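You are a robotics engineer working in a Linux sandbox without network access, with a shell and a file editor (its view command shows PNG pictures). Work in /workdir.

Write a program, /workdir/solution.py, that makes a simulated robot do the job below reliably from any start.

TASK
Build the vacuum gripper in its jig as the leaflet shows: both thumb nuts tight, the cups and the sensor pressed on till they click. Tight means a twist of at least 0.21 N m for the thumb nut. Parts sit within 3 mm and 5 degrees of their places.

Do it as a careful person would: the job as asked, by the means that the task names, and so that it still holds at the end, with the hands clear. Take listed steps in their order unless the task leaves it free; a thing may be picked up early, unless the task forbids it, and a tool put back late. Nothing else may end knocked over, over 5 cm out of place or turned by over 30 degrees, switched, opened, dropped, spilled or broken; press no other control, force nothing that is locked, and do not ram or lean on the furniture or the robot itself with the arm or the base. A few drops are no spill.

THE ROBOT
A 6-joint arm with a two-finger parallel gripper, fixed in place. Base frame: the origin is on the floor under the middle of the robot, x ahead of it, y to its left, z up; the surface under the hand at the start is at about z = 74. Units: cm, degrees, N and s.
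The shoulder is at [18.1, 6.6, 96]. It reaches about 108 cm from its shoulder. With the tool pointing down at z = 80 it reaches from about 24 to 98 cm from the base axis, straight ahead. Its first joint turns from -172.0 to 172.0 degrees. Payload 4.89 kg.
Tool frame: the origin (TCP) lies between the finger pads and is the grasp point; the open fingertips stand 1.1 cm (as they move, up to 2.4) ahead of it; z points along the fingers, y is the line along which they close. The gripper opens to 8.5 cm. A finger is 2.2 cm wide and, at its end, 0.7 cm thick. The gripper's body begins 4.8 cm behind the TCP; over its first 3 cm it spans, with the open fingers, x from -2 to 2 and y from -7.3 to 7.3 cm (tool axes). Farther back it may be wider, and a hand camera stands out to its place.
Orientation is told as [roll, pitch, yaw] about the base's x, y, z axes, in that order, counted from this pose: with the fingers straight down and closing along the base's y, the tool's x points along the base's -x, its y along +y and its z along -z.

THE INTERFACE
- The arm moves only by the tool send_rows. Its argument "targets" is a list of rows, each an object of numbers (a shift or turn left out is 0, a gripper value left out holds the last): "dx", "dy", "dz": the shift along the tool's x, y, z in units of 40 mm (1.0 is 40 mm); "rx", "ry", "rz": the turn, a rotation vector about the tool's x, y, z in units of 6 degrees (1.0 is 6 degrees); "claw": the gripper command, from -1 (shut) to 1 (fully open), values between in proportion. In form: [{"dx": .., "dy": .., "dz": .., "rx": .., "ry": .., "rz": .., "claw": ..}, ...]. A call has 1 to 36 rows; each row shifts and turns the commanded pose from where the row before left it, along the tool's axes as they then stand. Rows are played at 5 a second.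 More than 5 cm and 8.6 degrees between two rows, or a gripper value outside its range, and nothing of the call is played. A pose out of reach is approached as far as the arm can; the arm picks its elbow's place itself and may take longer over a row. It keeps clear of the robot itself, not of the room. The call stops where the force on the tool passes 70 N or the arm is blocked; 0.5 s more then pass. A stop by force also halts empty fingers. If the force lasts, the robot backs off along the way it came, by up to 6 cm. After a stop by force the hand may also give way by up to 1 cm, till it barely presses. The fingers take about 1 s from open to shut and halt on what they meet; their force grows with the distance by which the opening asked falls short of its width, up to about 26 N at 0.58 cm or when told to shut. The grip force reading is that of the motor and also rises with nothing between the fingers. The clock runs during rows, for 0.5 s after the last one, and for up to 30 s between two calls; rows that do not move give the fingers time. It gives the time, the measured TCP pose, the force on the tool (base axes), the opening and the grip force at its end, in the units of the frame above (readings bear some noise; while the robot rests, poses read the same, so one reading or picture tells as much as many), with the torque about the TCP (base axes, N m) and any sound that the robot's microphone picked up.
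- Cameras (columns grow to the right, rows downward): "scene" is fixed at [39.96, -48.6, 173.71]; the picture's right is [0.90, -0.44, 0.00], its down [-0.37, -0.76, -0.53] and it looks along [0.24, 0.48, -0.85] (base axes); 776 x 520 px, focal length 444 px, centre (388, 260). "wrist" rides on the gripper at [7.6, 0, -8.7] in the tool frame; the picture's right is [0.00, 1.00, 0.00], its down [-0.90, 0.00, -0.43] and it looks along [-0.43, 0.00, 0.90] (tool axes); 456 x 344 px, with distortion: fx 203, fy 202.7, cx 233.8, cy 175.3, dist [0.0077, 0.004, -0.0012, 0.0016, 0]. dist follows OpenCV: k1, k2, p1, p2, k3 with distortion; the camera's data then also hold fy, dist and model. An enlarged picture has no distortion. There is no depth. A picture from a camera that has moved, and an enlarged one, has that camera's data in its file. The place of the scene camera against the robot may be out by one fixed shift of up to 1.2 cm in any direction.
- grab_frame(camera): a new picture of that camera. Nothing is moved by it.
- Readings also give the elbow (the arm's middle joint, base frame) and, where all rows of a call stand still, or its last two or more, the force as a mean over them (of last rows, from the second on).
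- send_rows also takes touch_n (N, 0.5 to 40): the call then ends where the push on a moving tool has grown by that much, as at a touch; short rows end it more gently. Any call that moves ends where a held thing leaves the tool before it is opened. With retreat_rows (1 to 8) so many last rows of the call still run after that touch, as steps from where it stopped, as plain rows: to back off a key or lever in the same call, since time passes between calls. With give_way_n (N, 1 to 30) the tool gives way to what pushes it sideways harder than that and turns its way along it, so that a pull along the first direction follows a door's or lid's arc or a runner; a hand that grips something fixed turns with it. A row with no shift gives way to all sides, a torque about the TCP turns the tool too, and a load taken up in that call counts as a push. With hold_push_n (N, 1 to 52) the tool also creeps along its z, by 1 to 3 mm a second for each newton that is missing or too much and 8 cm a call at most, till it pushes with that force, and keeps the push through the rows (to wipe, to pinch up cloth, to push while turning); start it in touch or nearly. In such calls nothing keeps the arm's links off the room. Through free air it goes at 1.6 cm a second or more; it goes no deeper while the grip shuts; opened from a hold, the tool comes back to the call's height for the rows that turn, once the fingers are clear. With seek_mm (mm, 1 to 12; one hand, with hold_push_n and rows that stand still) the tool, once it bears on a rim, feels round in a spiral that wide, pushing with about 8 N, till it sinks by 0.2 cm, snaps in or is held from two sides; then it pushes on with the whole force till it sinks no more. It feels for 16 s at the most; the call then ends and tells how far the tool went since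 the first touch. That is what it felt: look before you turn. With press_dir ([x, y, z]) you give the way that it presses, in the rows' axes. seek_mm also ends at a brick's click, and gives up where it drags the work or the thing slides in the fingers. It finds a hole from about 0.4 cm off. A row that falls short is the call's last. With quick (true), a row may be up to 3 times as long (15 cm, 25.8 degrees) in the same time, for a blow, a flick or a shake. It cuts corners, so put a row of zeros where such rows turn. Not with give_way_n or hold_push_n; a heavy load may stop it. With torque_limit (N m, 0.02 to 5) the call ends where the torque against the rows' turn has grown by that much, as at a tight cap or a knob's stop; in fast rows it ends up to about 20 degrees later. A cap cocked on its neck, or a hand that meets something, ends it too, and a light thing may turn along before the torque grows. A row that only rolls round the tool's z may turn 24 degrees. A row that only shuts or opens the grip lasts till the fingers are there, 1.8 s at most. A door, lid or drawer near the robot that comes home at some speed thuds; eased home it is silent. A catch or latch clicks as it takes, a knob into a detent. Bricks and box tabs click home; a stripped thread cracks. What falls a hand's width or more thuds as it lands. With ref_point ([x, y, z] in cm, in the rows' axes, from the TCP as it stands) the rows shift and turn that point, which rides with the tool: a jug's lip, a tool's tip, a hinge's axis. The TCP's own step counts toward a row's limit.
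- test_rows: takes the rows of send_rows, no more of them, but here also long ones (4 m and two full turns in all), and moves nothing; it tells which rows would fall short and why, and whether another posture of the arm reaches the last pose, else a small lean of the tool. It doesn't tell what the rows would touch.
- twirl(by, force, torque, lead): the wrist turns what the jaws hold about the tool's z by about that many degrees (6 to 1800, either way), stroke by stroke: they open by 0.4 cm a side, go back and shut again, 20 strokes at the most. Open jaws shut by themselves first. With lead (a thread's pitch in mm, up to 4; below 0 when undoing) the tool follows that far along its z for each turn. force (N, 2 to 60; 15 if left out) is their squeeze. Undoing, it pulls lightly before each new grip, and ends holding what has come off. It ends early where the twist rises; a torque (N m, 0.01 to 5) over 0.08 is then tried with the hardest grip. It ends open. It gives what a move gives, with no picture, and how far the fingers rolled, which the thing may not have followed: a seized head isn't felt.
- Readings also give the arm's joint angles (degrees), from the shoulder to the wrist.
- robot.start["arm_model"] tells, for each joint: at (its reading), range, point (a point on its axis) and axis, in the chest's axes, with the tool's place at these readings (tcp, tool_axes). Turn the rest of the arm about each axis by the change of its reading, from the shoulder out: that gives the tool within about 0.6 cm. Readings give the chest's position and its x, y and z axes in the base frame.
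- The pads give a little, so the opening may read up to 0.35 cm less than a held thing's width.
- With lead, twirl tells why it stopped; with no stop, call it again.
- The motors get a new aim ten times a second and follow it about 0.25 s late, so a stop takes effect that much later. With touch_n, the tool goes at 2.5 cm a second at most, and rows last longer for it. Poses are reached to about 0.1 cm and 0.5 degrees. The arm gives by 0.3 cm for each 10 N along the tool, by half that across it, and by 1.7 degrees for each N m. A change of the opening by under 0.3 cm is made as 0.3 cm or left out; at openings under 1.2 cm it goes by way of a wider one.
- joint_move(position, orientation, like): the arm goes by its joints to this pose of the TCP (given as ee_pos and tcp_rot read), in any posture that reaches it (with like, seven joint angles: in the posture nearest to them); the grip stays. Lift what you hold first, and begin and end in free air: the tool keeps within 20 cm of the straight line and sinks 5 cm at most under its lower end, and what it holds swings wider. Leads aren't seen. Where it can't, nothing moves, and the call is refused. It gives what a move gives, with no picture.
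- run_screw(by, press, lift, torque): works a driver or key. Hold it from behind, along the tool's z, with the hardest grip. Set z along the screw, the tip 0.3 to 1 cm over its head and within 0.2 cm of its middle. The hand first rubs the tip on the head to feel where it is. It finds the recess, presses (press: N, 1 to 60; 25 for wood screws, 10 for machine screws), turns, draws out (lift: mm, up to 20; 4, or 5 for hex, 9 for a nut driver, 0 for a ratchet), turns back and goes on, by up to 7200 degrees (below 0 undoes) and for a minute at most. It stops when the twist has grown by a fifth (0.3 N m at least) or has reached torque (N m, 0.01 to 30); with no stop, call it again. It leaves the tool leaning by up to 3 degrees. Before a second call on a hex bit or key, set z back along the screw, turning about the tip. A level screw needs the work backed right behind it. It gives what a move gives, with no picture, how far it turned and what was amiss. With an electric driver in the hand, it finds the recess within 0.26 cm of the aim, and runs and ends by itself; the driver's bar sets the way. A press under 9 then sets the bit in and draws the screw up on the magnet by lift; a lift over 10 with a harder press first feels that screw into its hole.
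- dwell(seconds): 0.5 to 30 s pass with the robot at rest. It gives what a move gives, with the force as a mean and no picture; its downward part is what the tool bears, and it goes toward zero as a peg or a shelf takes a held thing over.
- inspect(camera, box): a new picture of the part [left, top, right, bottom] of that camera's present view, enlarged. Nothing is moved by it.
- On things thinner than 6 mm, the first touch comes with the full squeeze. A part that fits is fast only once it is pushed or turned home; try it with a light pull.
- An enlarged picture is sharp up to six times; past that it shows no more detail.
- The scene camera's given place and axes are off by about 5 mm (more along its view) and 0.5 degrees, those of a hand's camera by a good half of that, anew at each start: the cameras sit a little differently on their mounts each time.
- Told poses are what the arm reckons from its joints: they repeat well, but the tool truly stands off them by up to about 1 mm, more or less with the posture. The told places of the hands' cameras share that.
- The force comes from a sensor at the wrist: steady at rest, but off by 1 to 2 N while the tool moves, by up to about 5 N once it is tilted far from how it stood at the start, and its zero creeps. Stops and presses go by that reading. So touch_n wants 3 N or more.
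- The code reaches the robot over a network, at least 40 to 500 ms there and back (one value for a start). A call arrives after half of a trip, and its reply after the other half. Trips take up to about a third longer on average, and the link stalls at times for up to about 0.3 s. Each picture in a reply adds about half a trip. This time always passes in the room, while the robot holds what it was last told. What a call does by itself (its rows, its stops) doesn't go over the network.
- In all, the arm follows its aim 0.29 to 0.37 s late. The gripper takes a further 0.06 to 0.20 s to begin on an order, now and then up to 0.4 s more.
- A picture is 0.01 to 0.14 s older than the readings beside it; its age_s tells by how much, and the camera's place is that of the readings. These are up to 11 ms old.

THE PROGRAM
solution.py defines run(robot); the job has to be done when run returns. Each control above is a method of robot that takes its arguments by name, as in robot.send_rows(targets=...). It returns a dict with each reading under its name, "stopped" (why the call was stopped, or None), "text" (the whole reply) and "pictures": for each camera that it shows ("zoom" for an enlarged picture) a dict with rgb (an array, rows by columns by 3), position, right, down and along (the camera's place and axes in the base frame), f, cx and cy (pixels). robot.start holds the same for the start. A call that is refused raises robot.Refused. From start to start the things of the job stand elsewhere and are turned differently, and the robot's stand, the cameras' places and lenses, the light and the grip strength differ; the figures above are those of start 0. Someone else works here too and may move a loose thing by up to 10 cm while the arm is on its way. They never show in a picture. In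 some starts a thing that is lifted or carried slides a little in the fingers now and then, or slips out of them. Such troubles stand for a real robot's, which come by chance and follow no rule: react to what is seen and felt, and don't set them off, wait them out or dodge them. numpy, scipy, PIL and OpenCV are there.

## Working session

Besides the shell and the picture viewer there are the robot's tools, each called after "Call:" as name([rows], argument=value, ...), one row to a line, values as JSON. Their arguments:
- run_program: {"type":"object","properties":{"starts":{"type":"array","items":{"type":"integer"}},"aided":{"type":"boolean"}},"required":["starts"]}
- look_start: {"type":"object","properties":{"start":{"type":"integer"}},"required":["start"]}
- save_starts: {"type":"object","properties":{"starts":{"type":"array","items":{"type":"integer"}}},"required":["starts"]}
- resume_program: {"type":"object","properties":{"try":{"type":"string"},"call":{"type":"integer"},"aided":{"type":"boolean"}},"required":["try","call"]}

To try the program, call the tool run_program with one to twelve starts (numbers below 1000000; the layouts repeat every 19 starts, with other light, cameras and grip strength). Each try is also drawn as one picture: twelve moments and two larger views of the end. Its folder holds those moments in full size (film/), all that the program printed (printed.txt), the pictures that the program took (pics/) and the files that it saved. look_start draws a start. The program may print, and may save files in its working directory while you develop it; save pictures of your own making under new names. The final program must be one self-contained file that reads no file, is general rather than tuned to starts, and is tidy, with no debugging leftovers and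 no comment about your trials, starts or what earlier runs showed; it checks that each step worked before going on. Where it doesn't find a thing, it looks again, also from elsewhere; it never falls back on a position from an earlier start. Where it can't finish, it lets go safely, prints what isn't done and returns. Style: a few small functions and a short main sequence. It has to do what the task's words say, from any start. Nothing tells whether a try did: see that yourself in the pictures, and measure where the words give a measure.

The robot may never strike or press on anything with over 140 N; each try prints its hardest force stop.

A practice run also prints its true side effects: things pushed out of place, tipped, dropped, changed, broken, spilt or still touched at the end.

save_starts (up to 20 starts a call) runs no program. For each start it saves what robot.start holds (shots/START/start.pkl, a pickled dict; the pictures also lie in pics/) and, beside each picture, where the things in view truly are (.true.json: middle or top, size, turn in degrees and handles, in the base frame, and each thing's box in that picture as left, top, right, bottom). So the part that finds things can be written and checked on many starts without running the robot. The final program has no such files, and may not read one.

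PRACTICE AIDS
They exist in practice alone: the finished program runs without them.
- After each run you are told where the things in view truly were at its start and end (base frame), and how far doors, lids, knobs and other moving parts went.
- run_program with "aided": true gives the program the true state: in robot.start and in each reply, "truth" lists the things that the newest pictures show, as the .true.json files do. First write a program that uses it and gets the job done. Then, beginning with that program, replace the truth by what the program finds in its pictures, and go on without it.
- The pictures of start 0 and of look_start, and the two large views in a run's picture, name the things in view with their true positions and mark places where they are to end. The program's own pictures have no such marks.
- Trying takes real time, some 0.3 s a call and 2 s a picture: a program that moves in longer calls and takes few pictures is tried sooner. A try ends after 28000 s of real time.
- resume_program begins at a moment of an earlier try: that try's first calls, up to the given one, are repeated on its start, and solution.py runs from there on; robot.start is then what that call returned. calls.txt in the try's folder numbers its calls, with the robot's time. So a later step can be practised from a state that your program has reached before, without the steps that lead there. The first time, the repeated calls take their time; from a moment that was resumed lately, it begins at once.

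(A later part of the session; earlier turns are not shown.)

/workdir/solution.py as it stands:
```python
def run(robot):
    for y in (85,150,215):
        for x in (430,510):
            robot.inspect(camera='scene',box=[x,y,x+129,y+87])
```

View /workdir/tmp/leaf.png

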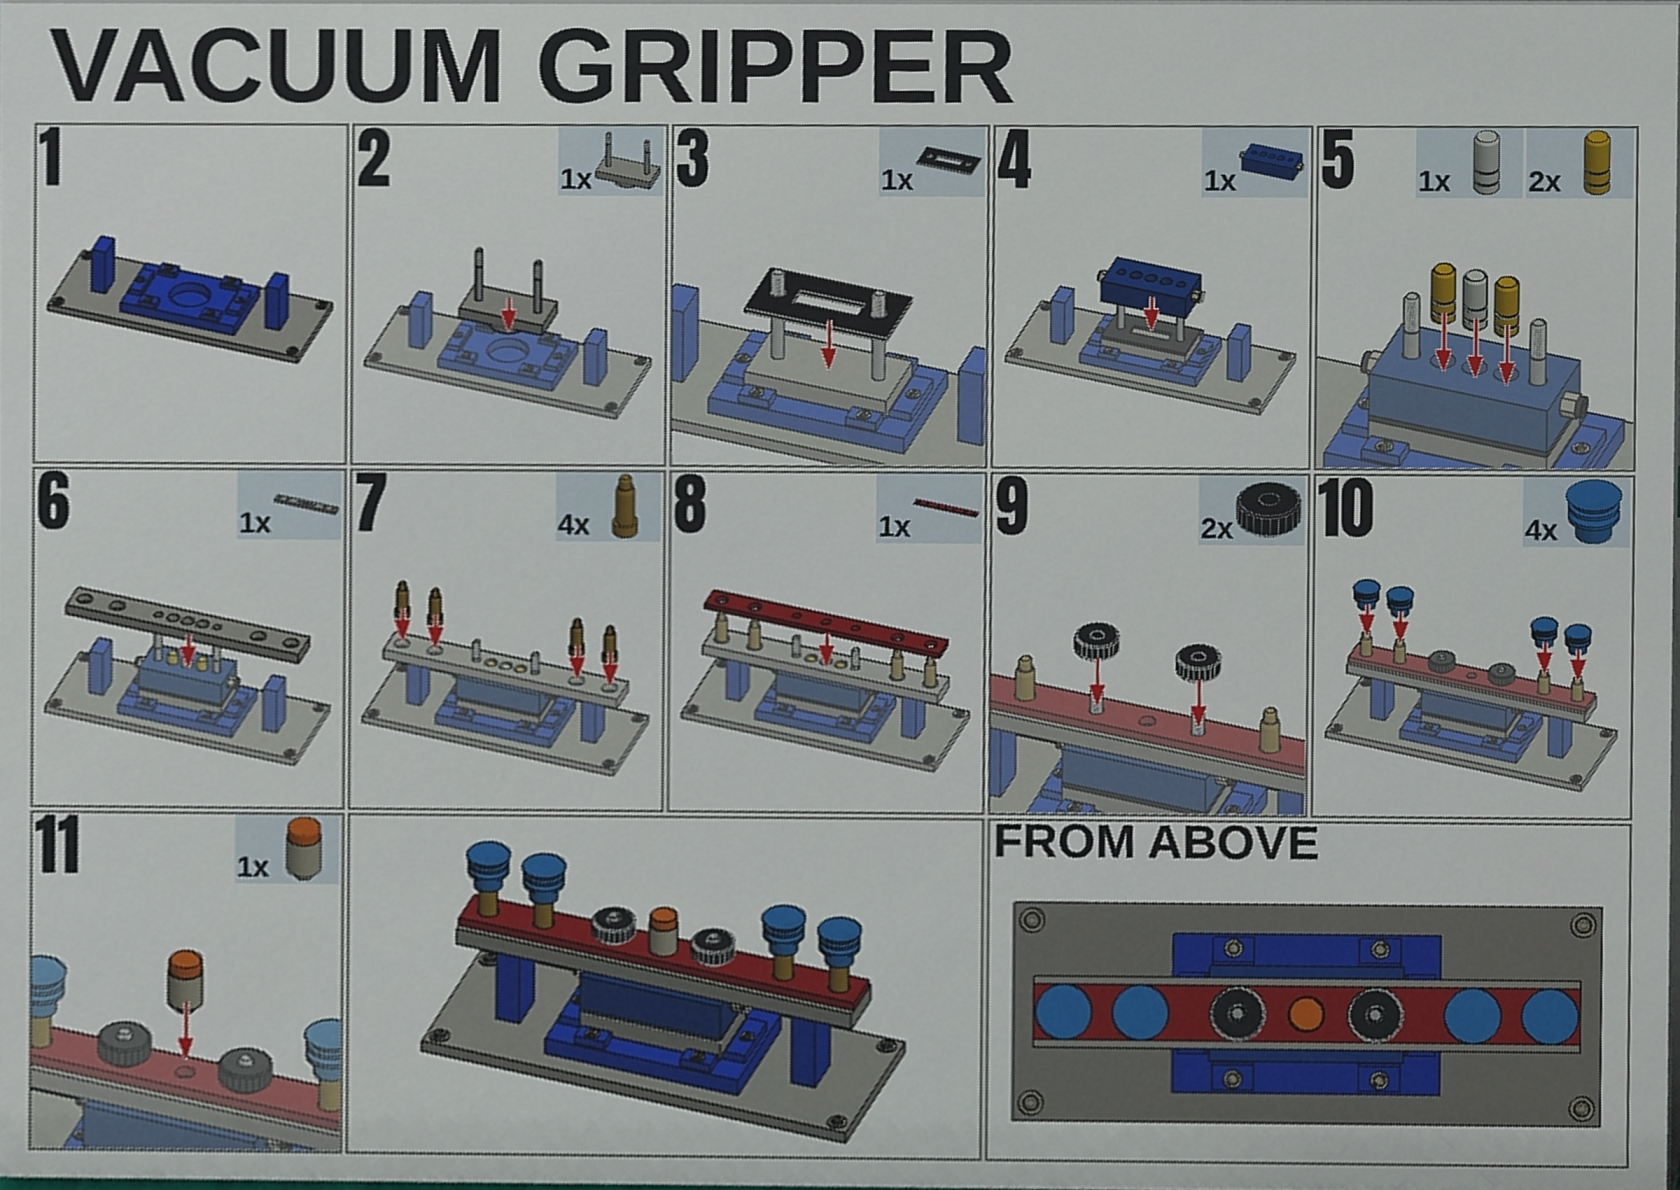

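```bash
cd /workdir; cat > tmp/m.py <<'E'
import pickle,cv2,numpy as np
ims=[]
for s in range(19):
    d=pickle.load(open(f'shots/{s}/start.pkl','rb'))
    c=d['pictures']['scene']
    print(s,d['ee_pos'],d['tcp_rot'],d['chest position'],d['joint angles'],np.round(c['position'],1),np.round(c['along'],2),c['f'],c['rgb'].shape, d['pictures']['wrist']['f'], d['arm_model']['point'][1])
    im=c['rgb'][:,:,::-1].copy()
    cv2.putText(im,str(s),(10,40),0,1.3,(0,0,255),3)
    ims.append(im)
print(d['pictures']['wrist'].keys())
ims.append(ims[0]*0)
for k in range(0,20,4):
    cv2.imwrite(f'tmp/m{k//4}.png',np.vstack([np.hstack(ims[k:k+2]),np.hstack(ims[k+2:k+4])]))
E
python3 tmp/m.py
```

```text
0 [40.62, -35.83, 110.22] [0.0, -0.1, 0.0] [0.01, 0.01, 96.01] [-61.6, -1.4, 0.0, 97.3, 95.9, 89.9, -61.7] [ 40.  -48.6 173.7] [ 0.24  0.48 -0.85] 443.5 (520, 776, 3) 203.0 [18.14, 6.55, 0.0]
1 [49.1, -34.44, 106.1] [0.0, 0.0, 0.0] [0.01, 0.01, 96.01] [-52.7, 6.9, 0.0, 94.7, 101.6, 90.0, -52.7] [ 18.6  70.4 150.7] [ 0.4  -0.65 -0.65] 655.3 (520, 776, 3) 203.0 [16.97, 8.37, 0.0]
2 [54.98, 7.97, 105.61] [0.0, 0.1, 0.0] [-0.02, -0.01, 96.02] [-6.4, -0.6, 0.0, 103.4, 102.7, 90.0, -6.4] [  5.8 -87.6 148.9] [ 0.52  0.61 -0.59] 620.3 (520, 776, 3) 203.0 [7.54, 13.71, 0.0]
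3 [37.64, -41.18, 109.34] [0.0, 0.0, 0.0] [0.0, -0.01, 96.0] [-67.5, 1.7, 0.0, 95.6, 97.3, 90.0, -67.5] [  8.   68.8 186.4] [ 0.45 -0.52 -0.72] 714.3 (520, 776, 3) 203.0 [18.75, 5.29, 0.0]
4 [59.12, -7.6, 109.15] [-0.1, 0.0, -0.1] [0.01, 0.0, 95.99] [-22.5, 4.2, 0.0, 93.2, 97.4, 90.1, -22.5] [ 24.6  54.6 158.4] [ 0.53 -0.4  -0.75] 667.2 (520, 776, 3) 203.0 [11.29, 12.75, 0.0]
5 [33.42, 27.97, 109.05] [0.0, 0.0, 0.0] [-0.01, 0.01, 96.02] [25.6, -16.7, 0.0, 111.8, 95.1, 90.0, 25.6] [ 46.7  74.8 162.6] [ 0.27 -0.57 -0.77] 563.3 (520, 776, 3) 203.0 [0.04, 12.45, 0.0]
6 [45.12, -23.38, 104.6] [0.0, 0.0, 0.0] [0.0, 0.0, 96.0] [-47.9, -6.1, 0.0, 110.0, 104.0, 90.0, -47.9] [ 12.7  61.1 193.5] [ 0.46 -0.42 -0.78] 714.3 (520, 776, 3) 203.0 [16.25, 9.24, 0.0]
7 [37.4, -30.52, 100.15] [0.0, 0.0, -0.1] [-0.02, 0.01, 96.01] [-62.0, -6.7, 0.0, 117.4, 110.7, 90.0, -61.9] [ 23.5  67.  190.7] [ 0.36 -0.46 -0.81] 714.3 (520, 776, 3) 203.0 [18.18, 6.48, 0.0]
8 [45.25, -14.66, 100.5] [-0.1, -0.1, -0.1] [0.01, -0.01, 95.98] [-39.1, -9.9, 0.0, 119.5, 109.8, 90.0, -39.0] [ 26.3 -78.  159.6] [ 0.33  0.6  -0.72] 700.4 (520, 776, 3) 203.0 [14.71, 10.7, 0.0]
9 [54.4, -3.91, 101.42] [0.0, -0.1, 0.1] [0.02, 0.01, 96.01] [-20.6, -0.5, 0.0, 109.7, 109.3, 90.0, -20.7] [ 20.4  57.5 151.6] [ 0.44 -0.61 -0.66] 672.1 (520, 776, 3) 203.0 [10.86, 12.92, 0.0]
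10 [38.86, -26.75, 106.54] [0.0, 0.0, 0.0] [-0.0, -0.01, 95.99] [-57.6, -11.4, 0.0, 111.5, 100.1, 90.0, -57.5] [ 18.5  71.1 137.4] [ 0.51 -0.65 -0.56] 632.1 (520, 776, 3) 203.0 [17.65, 7.4, 0.0]
11 [55.73, 5.95, 105.01] [0.0, 0.0, 0.0] [-0.01, 0.02, 96.0] [-8.7, 0.2, 0.0, 103.4, 103.7, 90.0, -8.7] [ 40.6 -44.2 160.8] [ 0.35  0.49 -0.8 ] 659.7 (520, 776, 3) 203.0 [8.08, 13.64, 0.0]
12 [42.54, -26.45, 101.39] [0.0, 0.0, 0.0] [0.01, -0.0, 95.99] [-53.2, -5.4, 0.0, 114.4, 109.0, 90.0, -53.2] [ 12.6  52.9 162. ] [ 0.53 -0.47 -0.71] 624.7 (520, 776, 3) 203.0 [17.05, 8.27, 0.0]
13 [53.16, 17.68, 101.32] [0.0, 0.0, 0.0] [-0.0, 0.0, 96.0] [5.1, 2.1, 0.0, 107.2, 109.3, 90.0, 5.2] [ 35.4 -94.8 173.1] [ 0.24  0.67 -0.7 ] 714.3 (520, 776, 3) 203.0 [4.76, 13.74, 0.0]
14 [41.8, 40.62, 109.34] [0.0, 0.0, 0.0] [0.01, -0.01, 96.0] [34.3, 4.8, 0.0, 92.3, 97.1, 90.0, 34.3] [ 14.8 -36.5 164.9] [ 0.42  0.45 -0.79] 612.8 (520, 776, 3) 203.0 [-1.77, 11.4, 0.0]
15 [53.19, -28.96, 108.9] [0.0, 0.0, 0.0] [-0.0, -0.02, 95.99] [-45.6, 6.5, 0.0, 90.9, 97.5, 90.0, -45.6] [ 24.8  36.6 166.1] [ 0.42 -0.35 -0.84] 531.2 (520, 776, 3) 203.0 [15.85, 9.66, 0.0]
16 [50.24, -26.87, 105.33] [0.0, 0.0, 0.0] [0.0, 0.01, 95.99] [-46.3, 2.5, 0.0, 100.7, 103.2, 90.0, -46.3] [ 28.6  78.2 154.8] [ 0.32 -0.64 -0.7 ] 573.9 (520, 776, 3) 203.0 [15.97, 9.54, 0.0]
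17 [47.69, -41.46, 106.48] [0.0, 0.0, 0.0] [0.0, 0.01, 95.99] [-58.0, 11.8, 0.0, 88.4, 100.2, 90.0, -58.0] [ 27.2  56.8 160.4] [ 0.35 -0.54 -0.77] 587.6 (520, 776, 3) 203.0 [17.71, 7.31, 0.0]
18 [34.82, -25.55, 106.22] [-0.1, 0.0, 0.0] [0.0, 0.0, 96.01] [-61.9, -17.3, 0.0, 116.3, 99.1, 90.0, -61.9] [ 21.2  78.7 142.2] [ 0.52 -0.62 -0.59] 651.6 (520, 776, 3) 203.0 [18.17, 6.5, 0.0]
dict_keys(['position', 'right', 'down', 'along', 'f', 'cx', 'cy', 'fy', 'dist', 'model', 'age_s', 'rgb'])
```

View /workdir/tmp/m0.png

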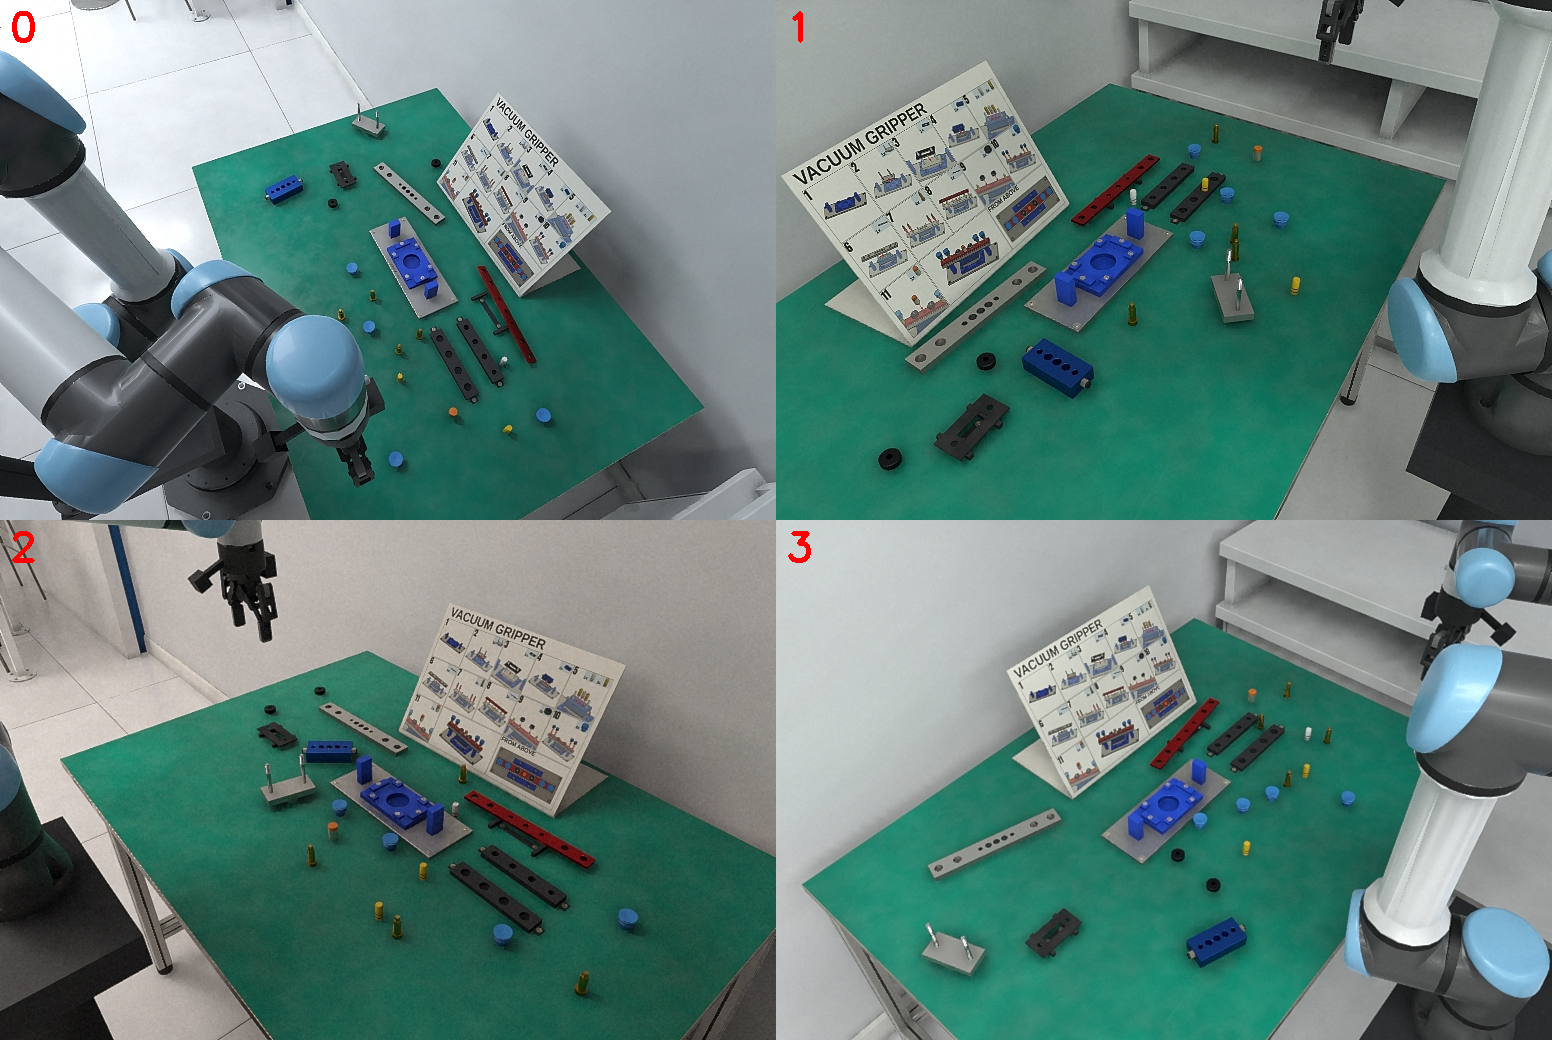

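View /workdir/tmp/m1.png

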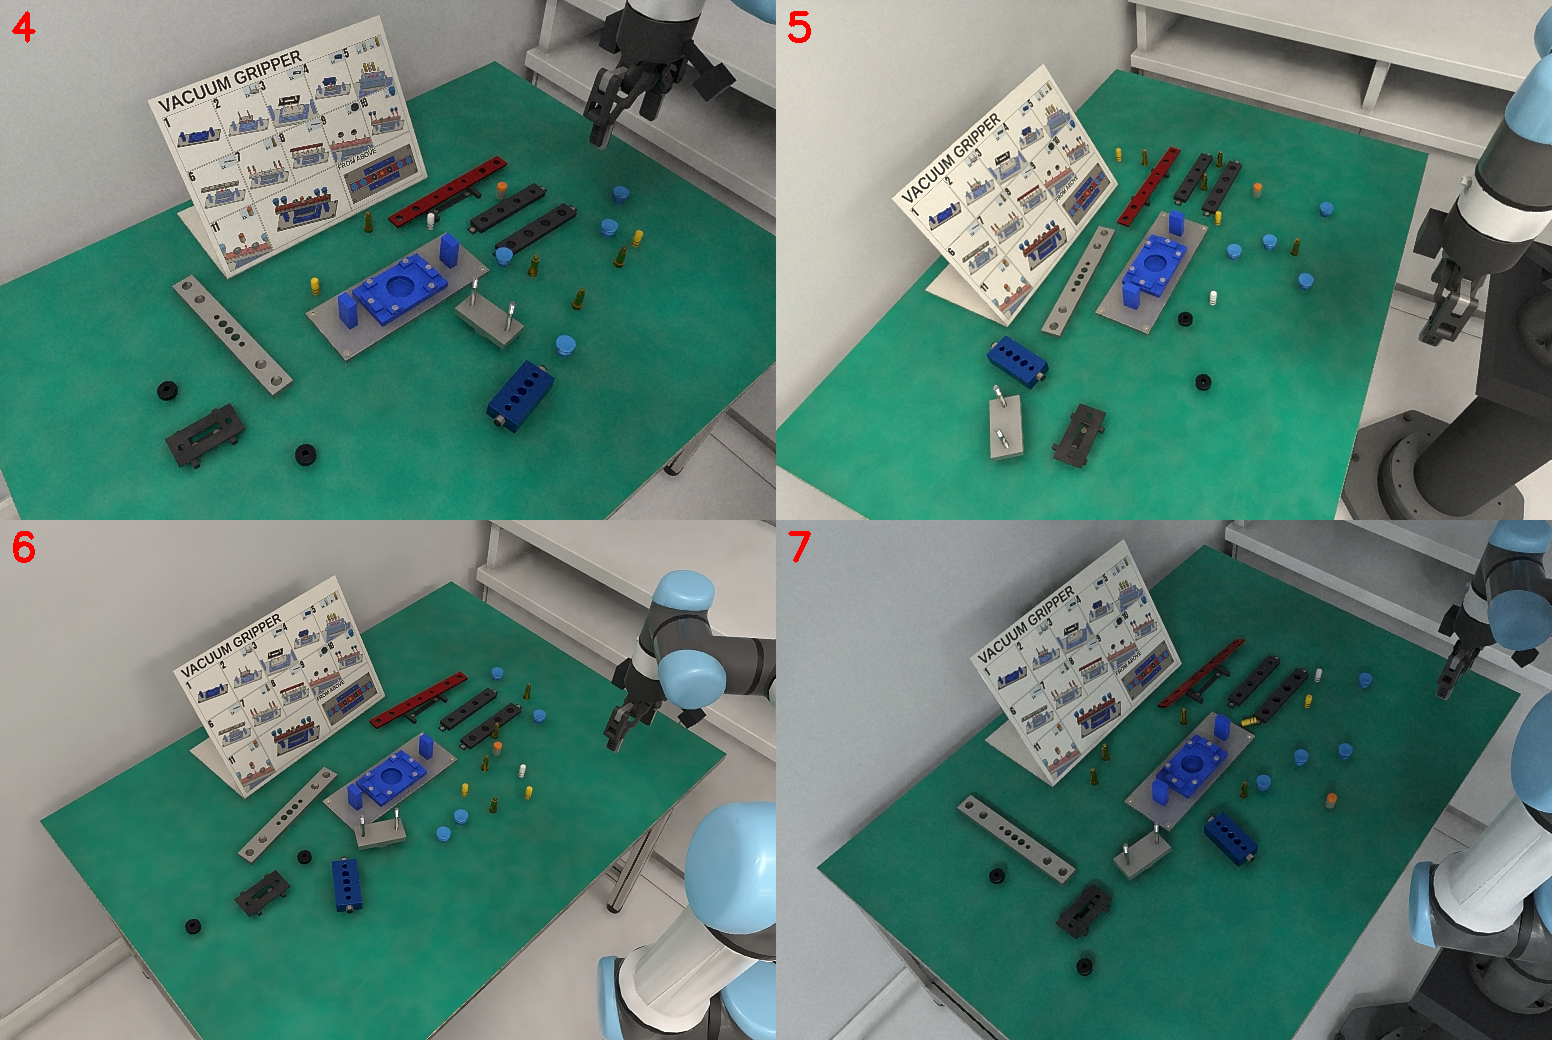

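View /workdir/tmp/m2.png

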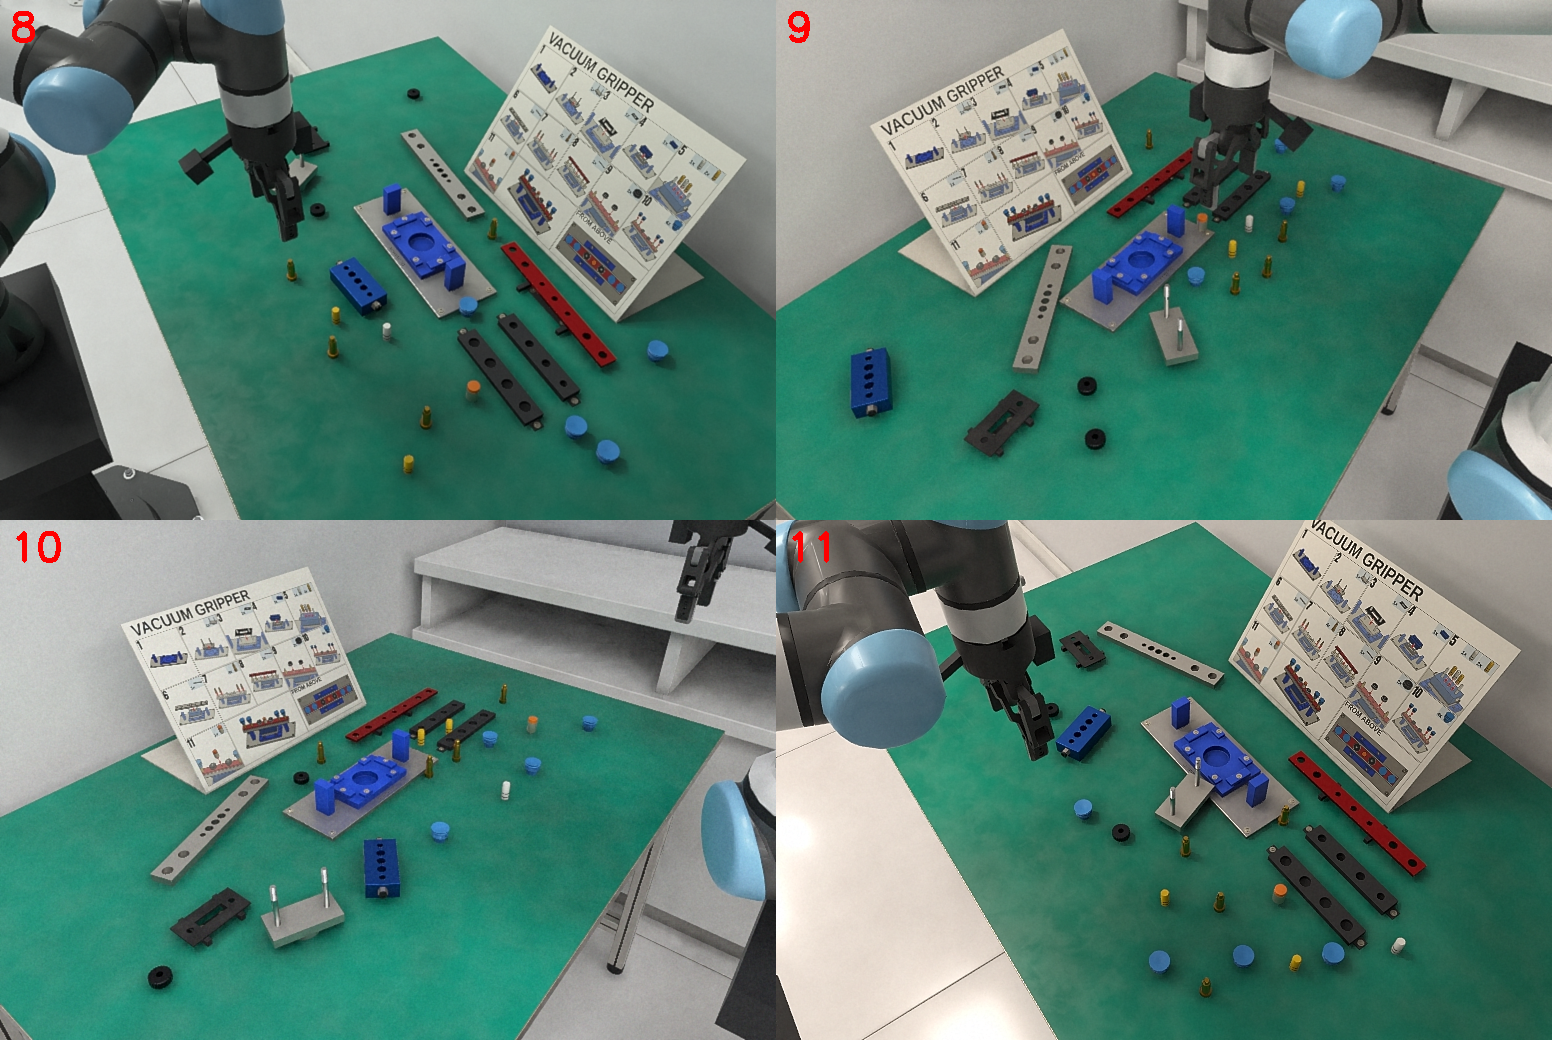

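View /workdir/tmp/m3.png

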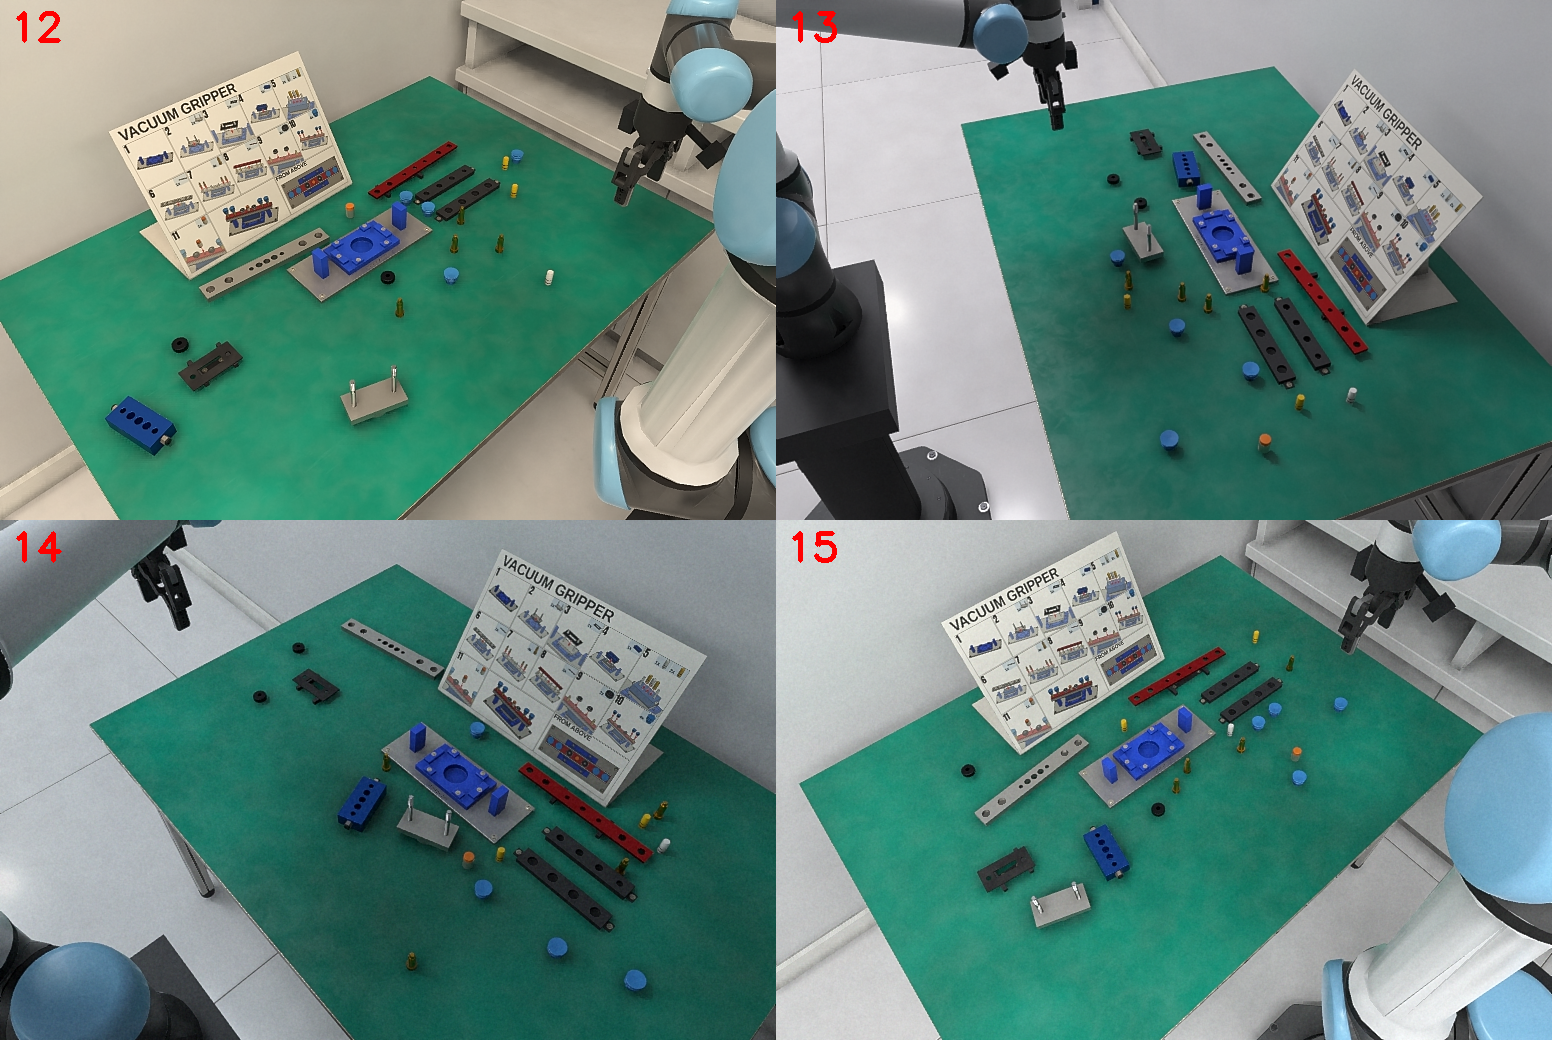

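View /workdir/tmp/m4.png

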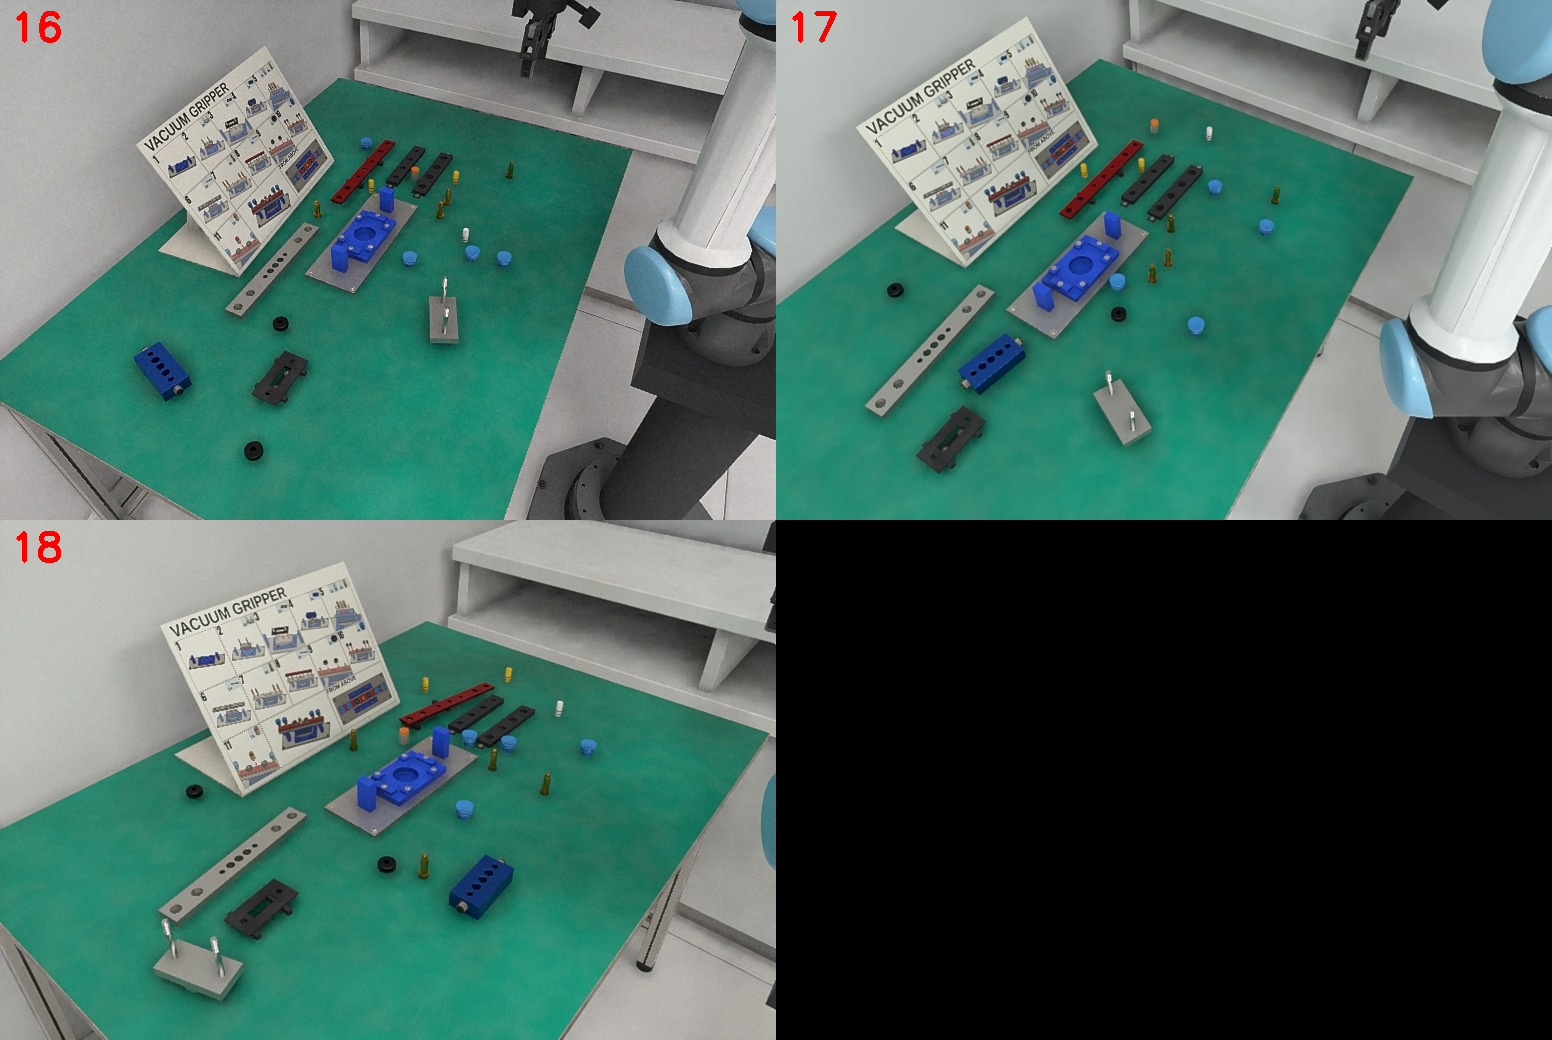

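```bash
cd /workdir; mkdir -p dev; cat > dev/x0.py <<'E'
import numpy as np, time, pickle
from scipy.spatial.transform import Rotation as Rot
R0=np.diag([-1.,1,-1])
def rot(yaw=0,pitch=0,roll=0): return Rot.from_euler('xyz',[roll,pitch,yaw],degrees=True).as_matrix()@R0
class Arm:
    def __init__(s,robot):
        s.r=robot; s.take(robot.start); s.log=[]
    def take(s,o):
        s.o=o; s.p=np.array(o['ee_pos'],float); r=o['tcp_rot']; s.R=rot(r[2],r[1],r[0]); return o
    def rows(s,p,R,step=4.,ang=7.):
        p=np.array(p,float); rv=Rot.from_matrix(s.R.T@R).as_rotvec()
        n=int(max(1,np.ceil(np.linalg.norm(p-s.p)/step),np.ceil(np.degrees(np.linalg.norm(rv))/ang)))
        out=[]
        for i in range(n):
            Ri=s.R@Rot.from_rotvec(rv*i/n).as_matrix()
            d=Ri.T@(p-s.p)/n/4; w=np.degrees(rv)/n/6
            out.append(dict(dx=d[0],dy=d[1],dz=d[2],rx=w[0],ry=w[1],rz=w[2]))
        return [{k:float(v) for k,v in r.items()} for r in out]
    def go(s,p,R,step=4.,**k):
        t=time.time()
        o=s.take(s.r.send_rows(targets=s.rows(p,R,step),**k))
        print('go',np.round(p,2),'err',np.round(s.p-p,2),np.round(np.degrees(Rot.from_matrix(s.R@R.T).as_rotvec()),2),o['stopped'],o['contact_force'],'t',o['time'],'real %.1f'%(time.time()-t),list(o.get('pictures',{})))
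        return o
    def claw(s,w):
        o=s.take(s.r.send_rows(targets=[dict(claw=w/8.5*2-1)])); print('claw',w,o['width'],o['gripper_force'],o['time'],o['ee_pos']); return o
    def zoom(s,pt,half,tag=''):
        c=s.p+s.R@[7.6,0,-8.7]; A=np.array([[0,1,0],[-.902,0,-.431],[-.431,0,.902]])@s.R.T
        q=A@(np.array(pt)-c); u=233.8+203*q[0]/q[2]; v=175.3+203*q[1]/q[2]; h=203*half/q[2]
        box=[max(0,int(u-h*1.33)),max(0,int(v-h)),min(456,int(u+h*1.33)),min(344,int(v+h))]
        t=time.time(); o=s.r.inspect(camera='wrist',box=box); z=o['pictures']['zoom']
        print('zoom',tag,box,z['rgb'].shape,z['f'],'real %.1f'%(time.time()-t))
        s.log.append(dict(tag=tag,pic=dict(z),p=s.p,R=s.R,truth=o.get('truth')))
        return o
E
cat dev/x0.py > solution.py; cat >> solution.py <<'E'
def run(robot):
    a=Arm(robot)
    o=a.go([60,8,100],rot(0)); print(o['text'])
    o=a.go([60,8,100],rot(0))
    o=a.go([68,8,90],rot(0))
    o=robot.dwell(seconds=1); a.take(o); print(o['text'])
    o=a.zoom([72,8,75],12,'jig'); print(o['text'], o.keys(), o['pictures']['zoom'].keys())
    print(o['truth'])
    a.zoom([72,8,75],5,'jig')
    o=robot.grab_frame(camera='wrist'); print(o['text'])
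    a.claw(4); robot.grab_frame(camera='wrist')
    a.claw(0); o=robot.grab_frame(camera='wrist')
    a.go([72,8,90],rot(90))
    a.zoom([72,8,75],12,'jig')
    a.go([72,8,90],rot(-90))
    a.zoom([72,8,75],12,'jig')
    print(robot.test_rows(targets=a.rows([102,29,76],rot(0),100,1000))['text'])
    pickle.dump(a.log,open('log.pkl','wb'))
E
```

```text
(no output)
```

Call:
run_program(starts=[1], aided=true)

```text
start 1: the program ran to its end; ended at 20 s after 16 calls; force stops 0; side effects: none; picture: runs/004_start1/film.png
truly, at the start (base frame, cm): arm flange middle [49.3, -2.0, 78.5], turned 131.0 degrees; flat gasket middle [67.9, 37.9, 75.2], turned -89.0 degrees; vacuum manifold middle [64.3, 24.1, 75.3], turned -4.0 degrees; gripper beam middle [82.2, 21.3, 74.6], turned -93.0 degrees; keeper strip middle [83.0, -18.5, 75.3], turned -90.0 degrees; ejector cartridge middle [41.6, -10.1, 75.6], turned -5.0 degrees; filter cartridge middle [78.5, -17.1, 75.6], turned 96.0 degrees; ejector cartridge middle [68.3, -27.5, 75.9], turned -40.0 degrees; cup stem middle [54.0, -12.5, 76.2], turned 124.0 degrees; cup stem middle [75.9, -46.2, 76.2], turned -77.0 degrees; cup stem middle [60.7, 9.9, 76.2], turned -168.0 degrees; cup stem middle [56.2, -16.6, 76.2], turned -116.0 degrees; thumb nut middle [74.3, 28.5, 74.7], turned 155.0 degrees; thumb nut middle [73.4, 47.2, 74.7], turned -3.0 degrees; suction cup middle [51.0, -25.5, 75.2], turned 112.0 degrees; suction cup middle [63.3, -27.3, 75.2], turned -103.0 degrees
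truly, at the end (base frame, cm): arm flange middle [49.3, -2.0, 78.5], turned 131.0 degrees; flat gasket middle [67.9, 37.9, 75.2], turned -89.0 degrees; vacuum manifold middle [64.3, 24.1, 75.3], turned -4.0 degrees; gripper beam middle [82.2, 21.3, 74.6], turned -93.0 degrees; keeper strip middle [83.0, -18.5, 75.3], turned -90.0 degrees; ejector cartridge middle [41.6, -10.1, 75.6], turned -5.0 degrees; filter cartridge middle [78.5, -17.1, 75.6], turned 96.0 degrees; ejector cartridge middle [68.3, -27.5, 75.9], turned -40.0 degrees; cup stem middle [54.0, -12.5, 76.2], turned 124.0 degrees; cup stem middle [75.9, -46.2, 76.2], turned -77.0 degrees; cup stem middle [60.7, 9.9, 76.2], turned -168.0 degrees; cup stem middle [56.2, -16.6, 76.2], turned -116.0 degrees; thumb nut middle [74.3, 28.5, 74.7], turned 155.0 degrees; thumb nut middle [73.4, 47.2, 74.7], turned -3.0 degrees; suction cup middle [51.0, -25.5, 75.2], turned 112.0 degrees; suction cup middle [63.3, -27.3, 75.2], turned -103.0 degrees
, 75.3]}, {'name': 'vacuum manifold', 'centre': [64.3, 24.1, 75.3], 'size': [11.8, 4.8, 2.6], 'yaw': -4.0, 'tilt': 0, 'foot_top_z': [74.0, 76.6]}, {'name': 'gripper beam', 'centre': [82.2, 21.3, 74.6], 'size': [27.0, 3.6, 1.2], 'yaw': -93.0, 'tilt': 0, 'foot_top_z': [74.0, 75.2]}, {'name': 'keeper strip', 'centre': [83.0, -18.5, 75.3], 'size': [27.0, 2.8, 0.6], 'yaw': -90.0, 'tilt': 0, 'foot_top_z': [75.0, 75.6]}, {'name': 'ejector cartridge', 'centre': [41.6, -10.1, 75.6], 'size': [1.2, 1.2, 3.1], 'yaw': -5.0, 'tilt': 0, 'foot_top_z': [74.0, 77.1]}, {'name': 'filter cartridge', 'centre': [78.5, -17.1, 75.6], 'size': [1.2, 1.2, 3.1], 'yaw': 96.0, 'tilt': 0, 'foot_top_z': [74.0, 77.1]}, {'name': 'ejector cartridge', 'centre': [68.3, -27.5, 75.9], 'size': [1.2, 1.2, 3.1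], 'yaw': -40.0, 'tilt': 0, 'foot_top_z': [74.3, 77.4]}, {'name': 'cup stem', 'centre': [54.0, -12.5, 76.2], 'size': [1.6, 1.6, 4.4], 'yaw': 124.0, 'tilt': 0, 'foot_top_z': [74.0, 78.3]}, {'name': 'cup stem', 'centre': [75.9, -46.2, 76.2], 'size': [1.6, 1.6, 4.4], 'yaw': -77.0, 'tilt': 0, 'foot_top_z': [74.0, 78.3]}, {'name': 'cup stem', 'centre': [60.7, 9.9, 76.2], 'size': [1.6, 1.6, 4.4], 'yaw': -168.0, 'tilt': 0, 'foot_top_z': [74.0, 78.3]}, {'name': 'cup stem', 'centre': [56.2, -16.6, 76.2], 'size': [1.6, 1.6, 4.4], 'yaw': -116.0, 'tilt': 0, 'foot_top_z': [74.0, 78.3]}, {'name': 'thumb nut', 'centre': [74.3, 28.5, 74.7], 'size': [2.8, 2.8, 1.5], 'yaw': 155.0, 'tilt': 0, 'foot_top_z': [74.0, 75.5]}, {'name': 'thumb nut', 'centre': [73.4, 47.2, 74.7], 'size': [2.8, 2.8, 1.5], 'yaw': -3.0, 'tilt': 0, 'foot_top_z': [74.0, 75.5]}, {'name': 'suction cup', 'centre': [51.0, -25.5, 75.2], 'size': [2.7, 2.7, 2.4], 'yaw': 112.0, 'tilt': 0, 'foot_top_z': [74.0, 76.4]}, {'name': 'suction cup', 'centre': [63.3, -27.3, 75.2], 'size': [2.7, 2.7, 2.4], 'yaw': -103.0, 'tilt': 0, 'foot_top_z': [74.0, 76.4]}]
zoom jig [181, 138, 284, 215] (347, 456, 3) 899.4 real 0.6
taken
claw 4 4.03 0.0 9.2 [67.99, 8.04, 90.04]
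claw 0 0.0 30.9 10.8 [67.99, 8.04, 90.03]
go [72  8 90] err [0.05 0.03 0.02] [ 0.3  0.1 -0.1] None [-0.4, 0.0, -0.3] t 14.2 real 2.2 []
zoom jig [102, 47, 365, 245] (347, 456, 3) 353.5 real 0.8
go [72  8 90] err [0.03 0.   0.01] [-0.3  0.1  0.2] None [-0.5, 0.4, -0.1] t 20.2 real 4.9 []
zoom jig [102, 48, 365, 245] (347, 456, 3) 353.5 real 1.1
would fall short: row 1 (row 1: joint 3 at its end (1 is at the shoulder); short by 8.9 cm and 20.0 degrees; no clear posture reaches the last pose from here)
```

```bash
cd /workdir; d=$(ls -d runs/* | tail -1); ls $d $d/pics; cut -c1-400 $d/printed.txt
```

```text
runs/004_start1:
calls.txt
film
film.png
log.pkl
pics
printed.txt
solution.py

runs/004_start1/pics:
000_scene.json
000_scene.png
000_wrist.json
000_wrist.png
006_zoom.json
006_zoom.png
007_zoom.json
007_zoom.png
008_wrist.json
008_wrist.png
010_wrist.json
010_wrist.png
013_wrist.json
013_wrist.png
015_zoom.json
015_zoom.png
018_zoom.json
018_zoom.png
go [ 60   8 100] err [-0.03  0.08 -0.02] [-0.2  0.1  0. ] None [-0.1, 0.1, 0.0] t 3.1 real 1.7 []
time: 3.1
ee_pos: [59.97, 8.08, 99.98]
tcp_rot: [-0.2, 0.1, 0.0]
contact_force: [-0.1, 0.1, 0.0]
wrist_torque: [-0.02, -0.01, -0.01]
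width: 8.53
gripper_force: 0.0
joint angles: [-5.6, 8.5, 0.0, 102.2, 110.6, 90.2, -5.6]
elbow: [12.3, 0.09, 138.0]
joints allow a turn about the tool's z of: [180.0, -170.0]
chest position: [0.01, 0.01, 96.01]
chest axes: [[1.0, 0.0001, 0.0], [-0.0001, 1.0, 0.0], [0.0, 0.0, 1.0]]
go [ 60   8 100] err [ 0.02 -0.03 -0.01] [0. 0. 0.] None [-0.2, 0.3, -0.2] t 4.1 real 0.5 []
go [68  8 90] err [0.01 0.05 0.04] [ 0.2 -0.1  0. ] None [0.0, 0.2, -0.3] t 5.6 real 0.9 []
time: 7.2
ee_pos: [67.99, 8.04, 90.04]
tcp_rot: [0.2, -0.2, 0.0]
contact_force: [-0.1, 0.2, -0.2]
mean force: [-0.13, 0.36, -0.1]
wrist_torque: [-0.03, -0.01, 0.01]
width: 8.53
gripper_force: 0.2
joint angles: [-5.1, 24.4, 0.0, 97.1, 121.7, 89.8, -5.1]
elbow: [23.5, -0.89, 134.71]
chest position: [0.01, 0.01, 96.01]
chest axes: [[1.0, 0.0, 0.0], [0.0, 1.0, 0.0], [0.0, 0.0, 1.0]]
zoom jig [110, 84, 355, 268] (347, 456, 3) 379.0 real 0.7
1.87 times; it has an f, cx and cy of its own dict_keys(['stopped', 'text', '1.87 times; it has an f, cx and cy of its own', 'truth', 'pictures']) dict_keys(['position', 'right', 'down', 'along', 'f', 'cx', 'cy', 'age_s', 'rgb'])
[{'name': 'arm flange', 'centre': [49.3, -2.0, 78.5], 'size': [9.6, 4.8, 8.9], 'yaw': 131.0, 'tilt': 0, 'foot_top_z': [74.0, 82.9]}, {'name': 'flat gasket', 'centre': [67.9, 37.9, 75.2], 'size': [9.6, 4.8, 0.3], 'yaw': -89.0, 'tilt': 0, 'foot_top_z': [75.0, 75.3]}, {'name': 'vacuum manifold', 'centre': [64.3, 24.1, 75.3], 'size': [11.8, 4.8, 2.6], 'yaw': -4.0, 'tilt': 0, 'foot_top_z': [74.0, 76.6]
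zoom jig [181, 138, 284, 215] (347, 456, 3) 899.4 real 0.6
taken
claw 4 4.03 0.0 9.2 [67.99, 8.04, 90.04]
claw 0 0.0 30.9 10.8 [67.99, 8.04, 90.03]
go [72  8 90] err [0.05 0.03 0.02] [ 0.3  0.1 -0.1] None [-0.4, 0.0, -0.3] t 14.2 real 2.2 []
zoom jig [102, 47, 365, 245] (347, 456, 3) 353.5 real 0.8
go [72  8 90] err [0.03 0.   0.01] [-0.3  0.1  0.2] None [-0.5, 0.4, -0.1] t 20.2 real 4.9 []
zoom jig [102, 48, 365, 245] (347, 456, 3) 353.5 real 1.1
would fall short: row 1 (row 1: joint 3 at its end (1 is at the shoulder); short by 8.9 cm and 20.0 degrees; no clear posture reaches the last pose from here)
```

```bash
cd /workdir; cat > dev/mont.py <<'E'
import sys,cv2,numpy as np
def mont(files,out,cols=3,scale=1.0,gamma=1.0,label=True):
    ims=[]
    for f in files:
        im=cv2.imread(f) if isinstance(f,str) else f
        if gamma!=1: im=((im/255.)**gamma*255).astype(np.uint8)
        im=cv2.resize(im,None,fx=scale,fy=scale,interpolation=cv2.INTER_CUBIC if scale>1 else cv2.INTER_AREA)
        if isinstance(f,str) and label: cv2.putText(im,f.split('/')[-1][:-4],(4,16),0,.5,(0,0,255),1)
        ims.append(im)
    h=max(i.shape[0] for i in ims);w=max(i.shape[1] for i in ims)
    cols=min(cols,len(ims));rows=-(-len(ims)//cols)
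    M=np.zeros((rows*h,cols*w,3),np.uint8)
    for k,i in enumerate(ims): M[k//cols*h:k//cols*h+i.shape[0],k%cols*w:k%cols*w+i.shape[1]]=i
    cv2.imwrite(out,M)
if __name__=='__main__':
    mont(sys.argv[4:],'tmp/v.png',int(sys.argv[1]),float(sys.argv[2]),float(sys.argv[3]))
E
cd /workdir; p=runs/004_start1/pics; python3 dev/mont.py 3 1.1 0.8 $p/006_zoom.png $p/007_zoom.png $p/008_wrist.png $p/010_wrist.png $p/013_wrist.png $p/015_zoom.png; cat $p/007_zoom.json $p/008_wrist.json $p/015_zoom.json
```

```text
{"position": [60.32, 7.98, 98.68], "right": [0.0012, 1.0, 0.0029], "down": [0.9012, -0.0024, 0.4333], "along": [0.4333, 0.002, -0.9012], "f": 899.4, "cx": 233.9, "cy": 167.9, "age_s": 0.049}{"position": [60.32, 7.98, 98.68], "right": [0.0012, 1.0, 0.0029], "down": [0.9012, -0.0024, 0.4333], "along": [0.4333, 0.002, -0.9012], "f": 203.0, "cx": 233.8, "cy": 175.3, "fy": 202.7, "dist": [0.0077, 0.004, -0.0012, 0.0016, 0], "model": "radial", "age_s": 0.029}{"position": [72.01, 0.28, 98.61], "right": [-1.0, 0.0032, 0.0007], "down": [0.0033, 0.9006, 0.4346], "along": [0.0007, 0.4346, -0.9006], "f": 353.5, "cx": 229.1, "cy": 223.7, "age_s": 0.039}
```

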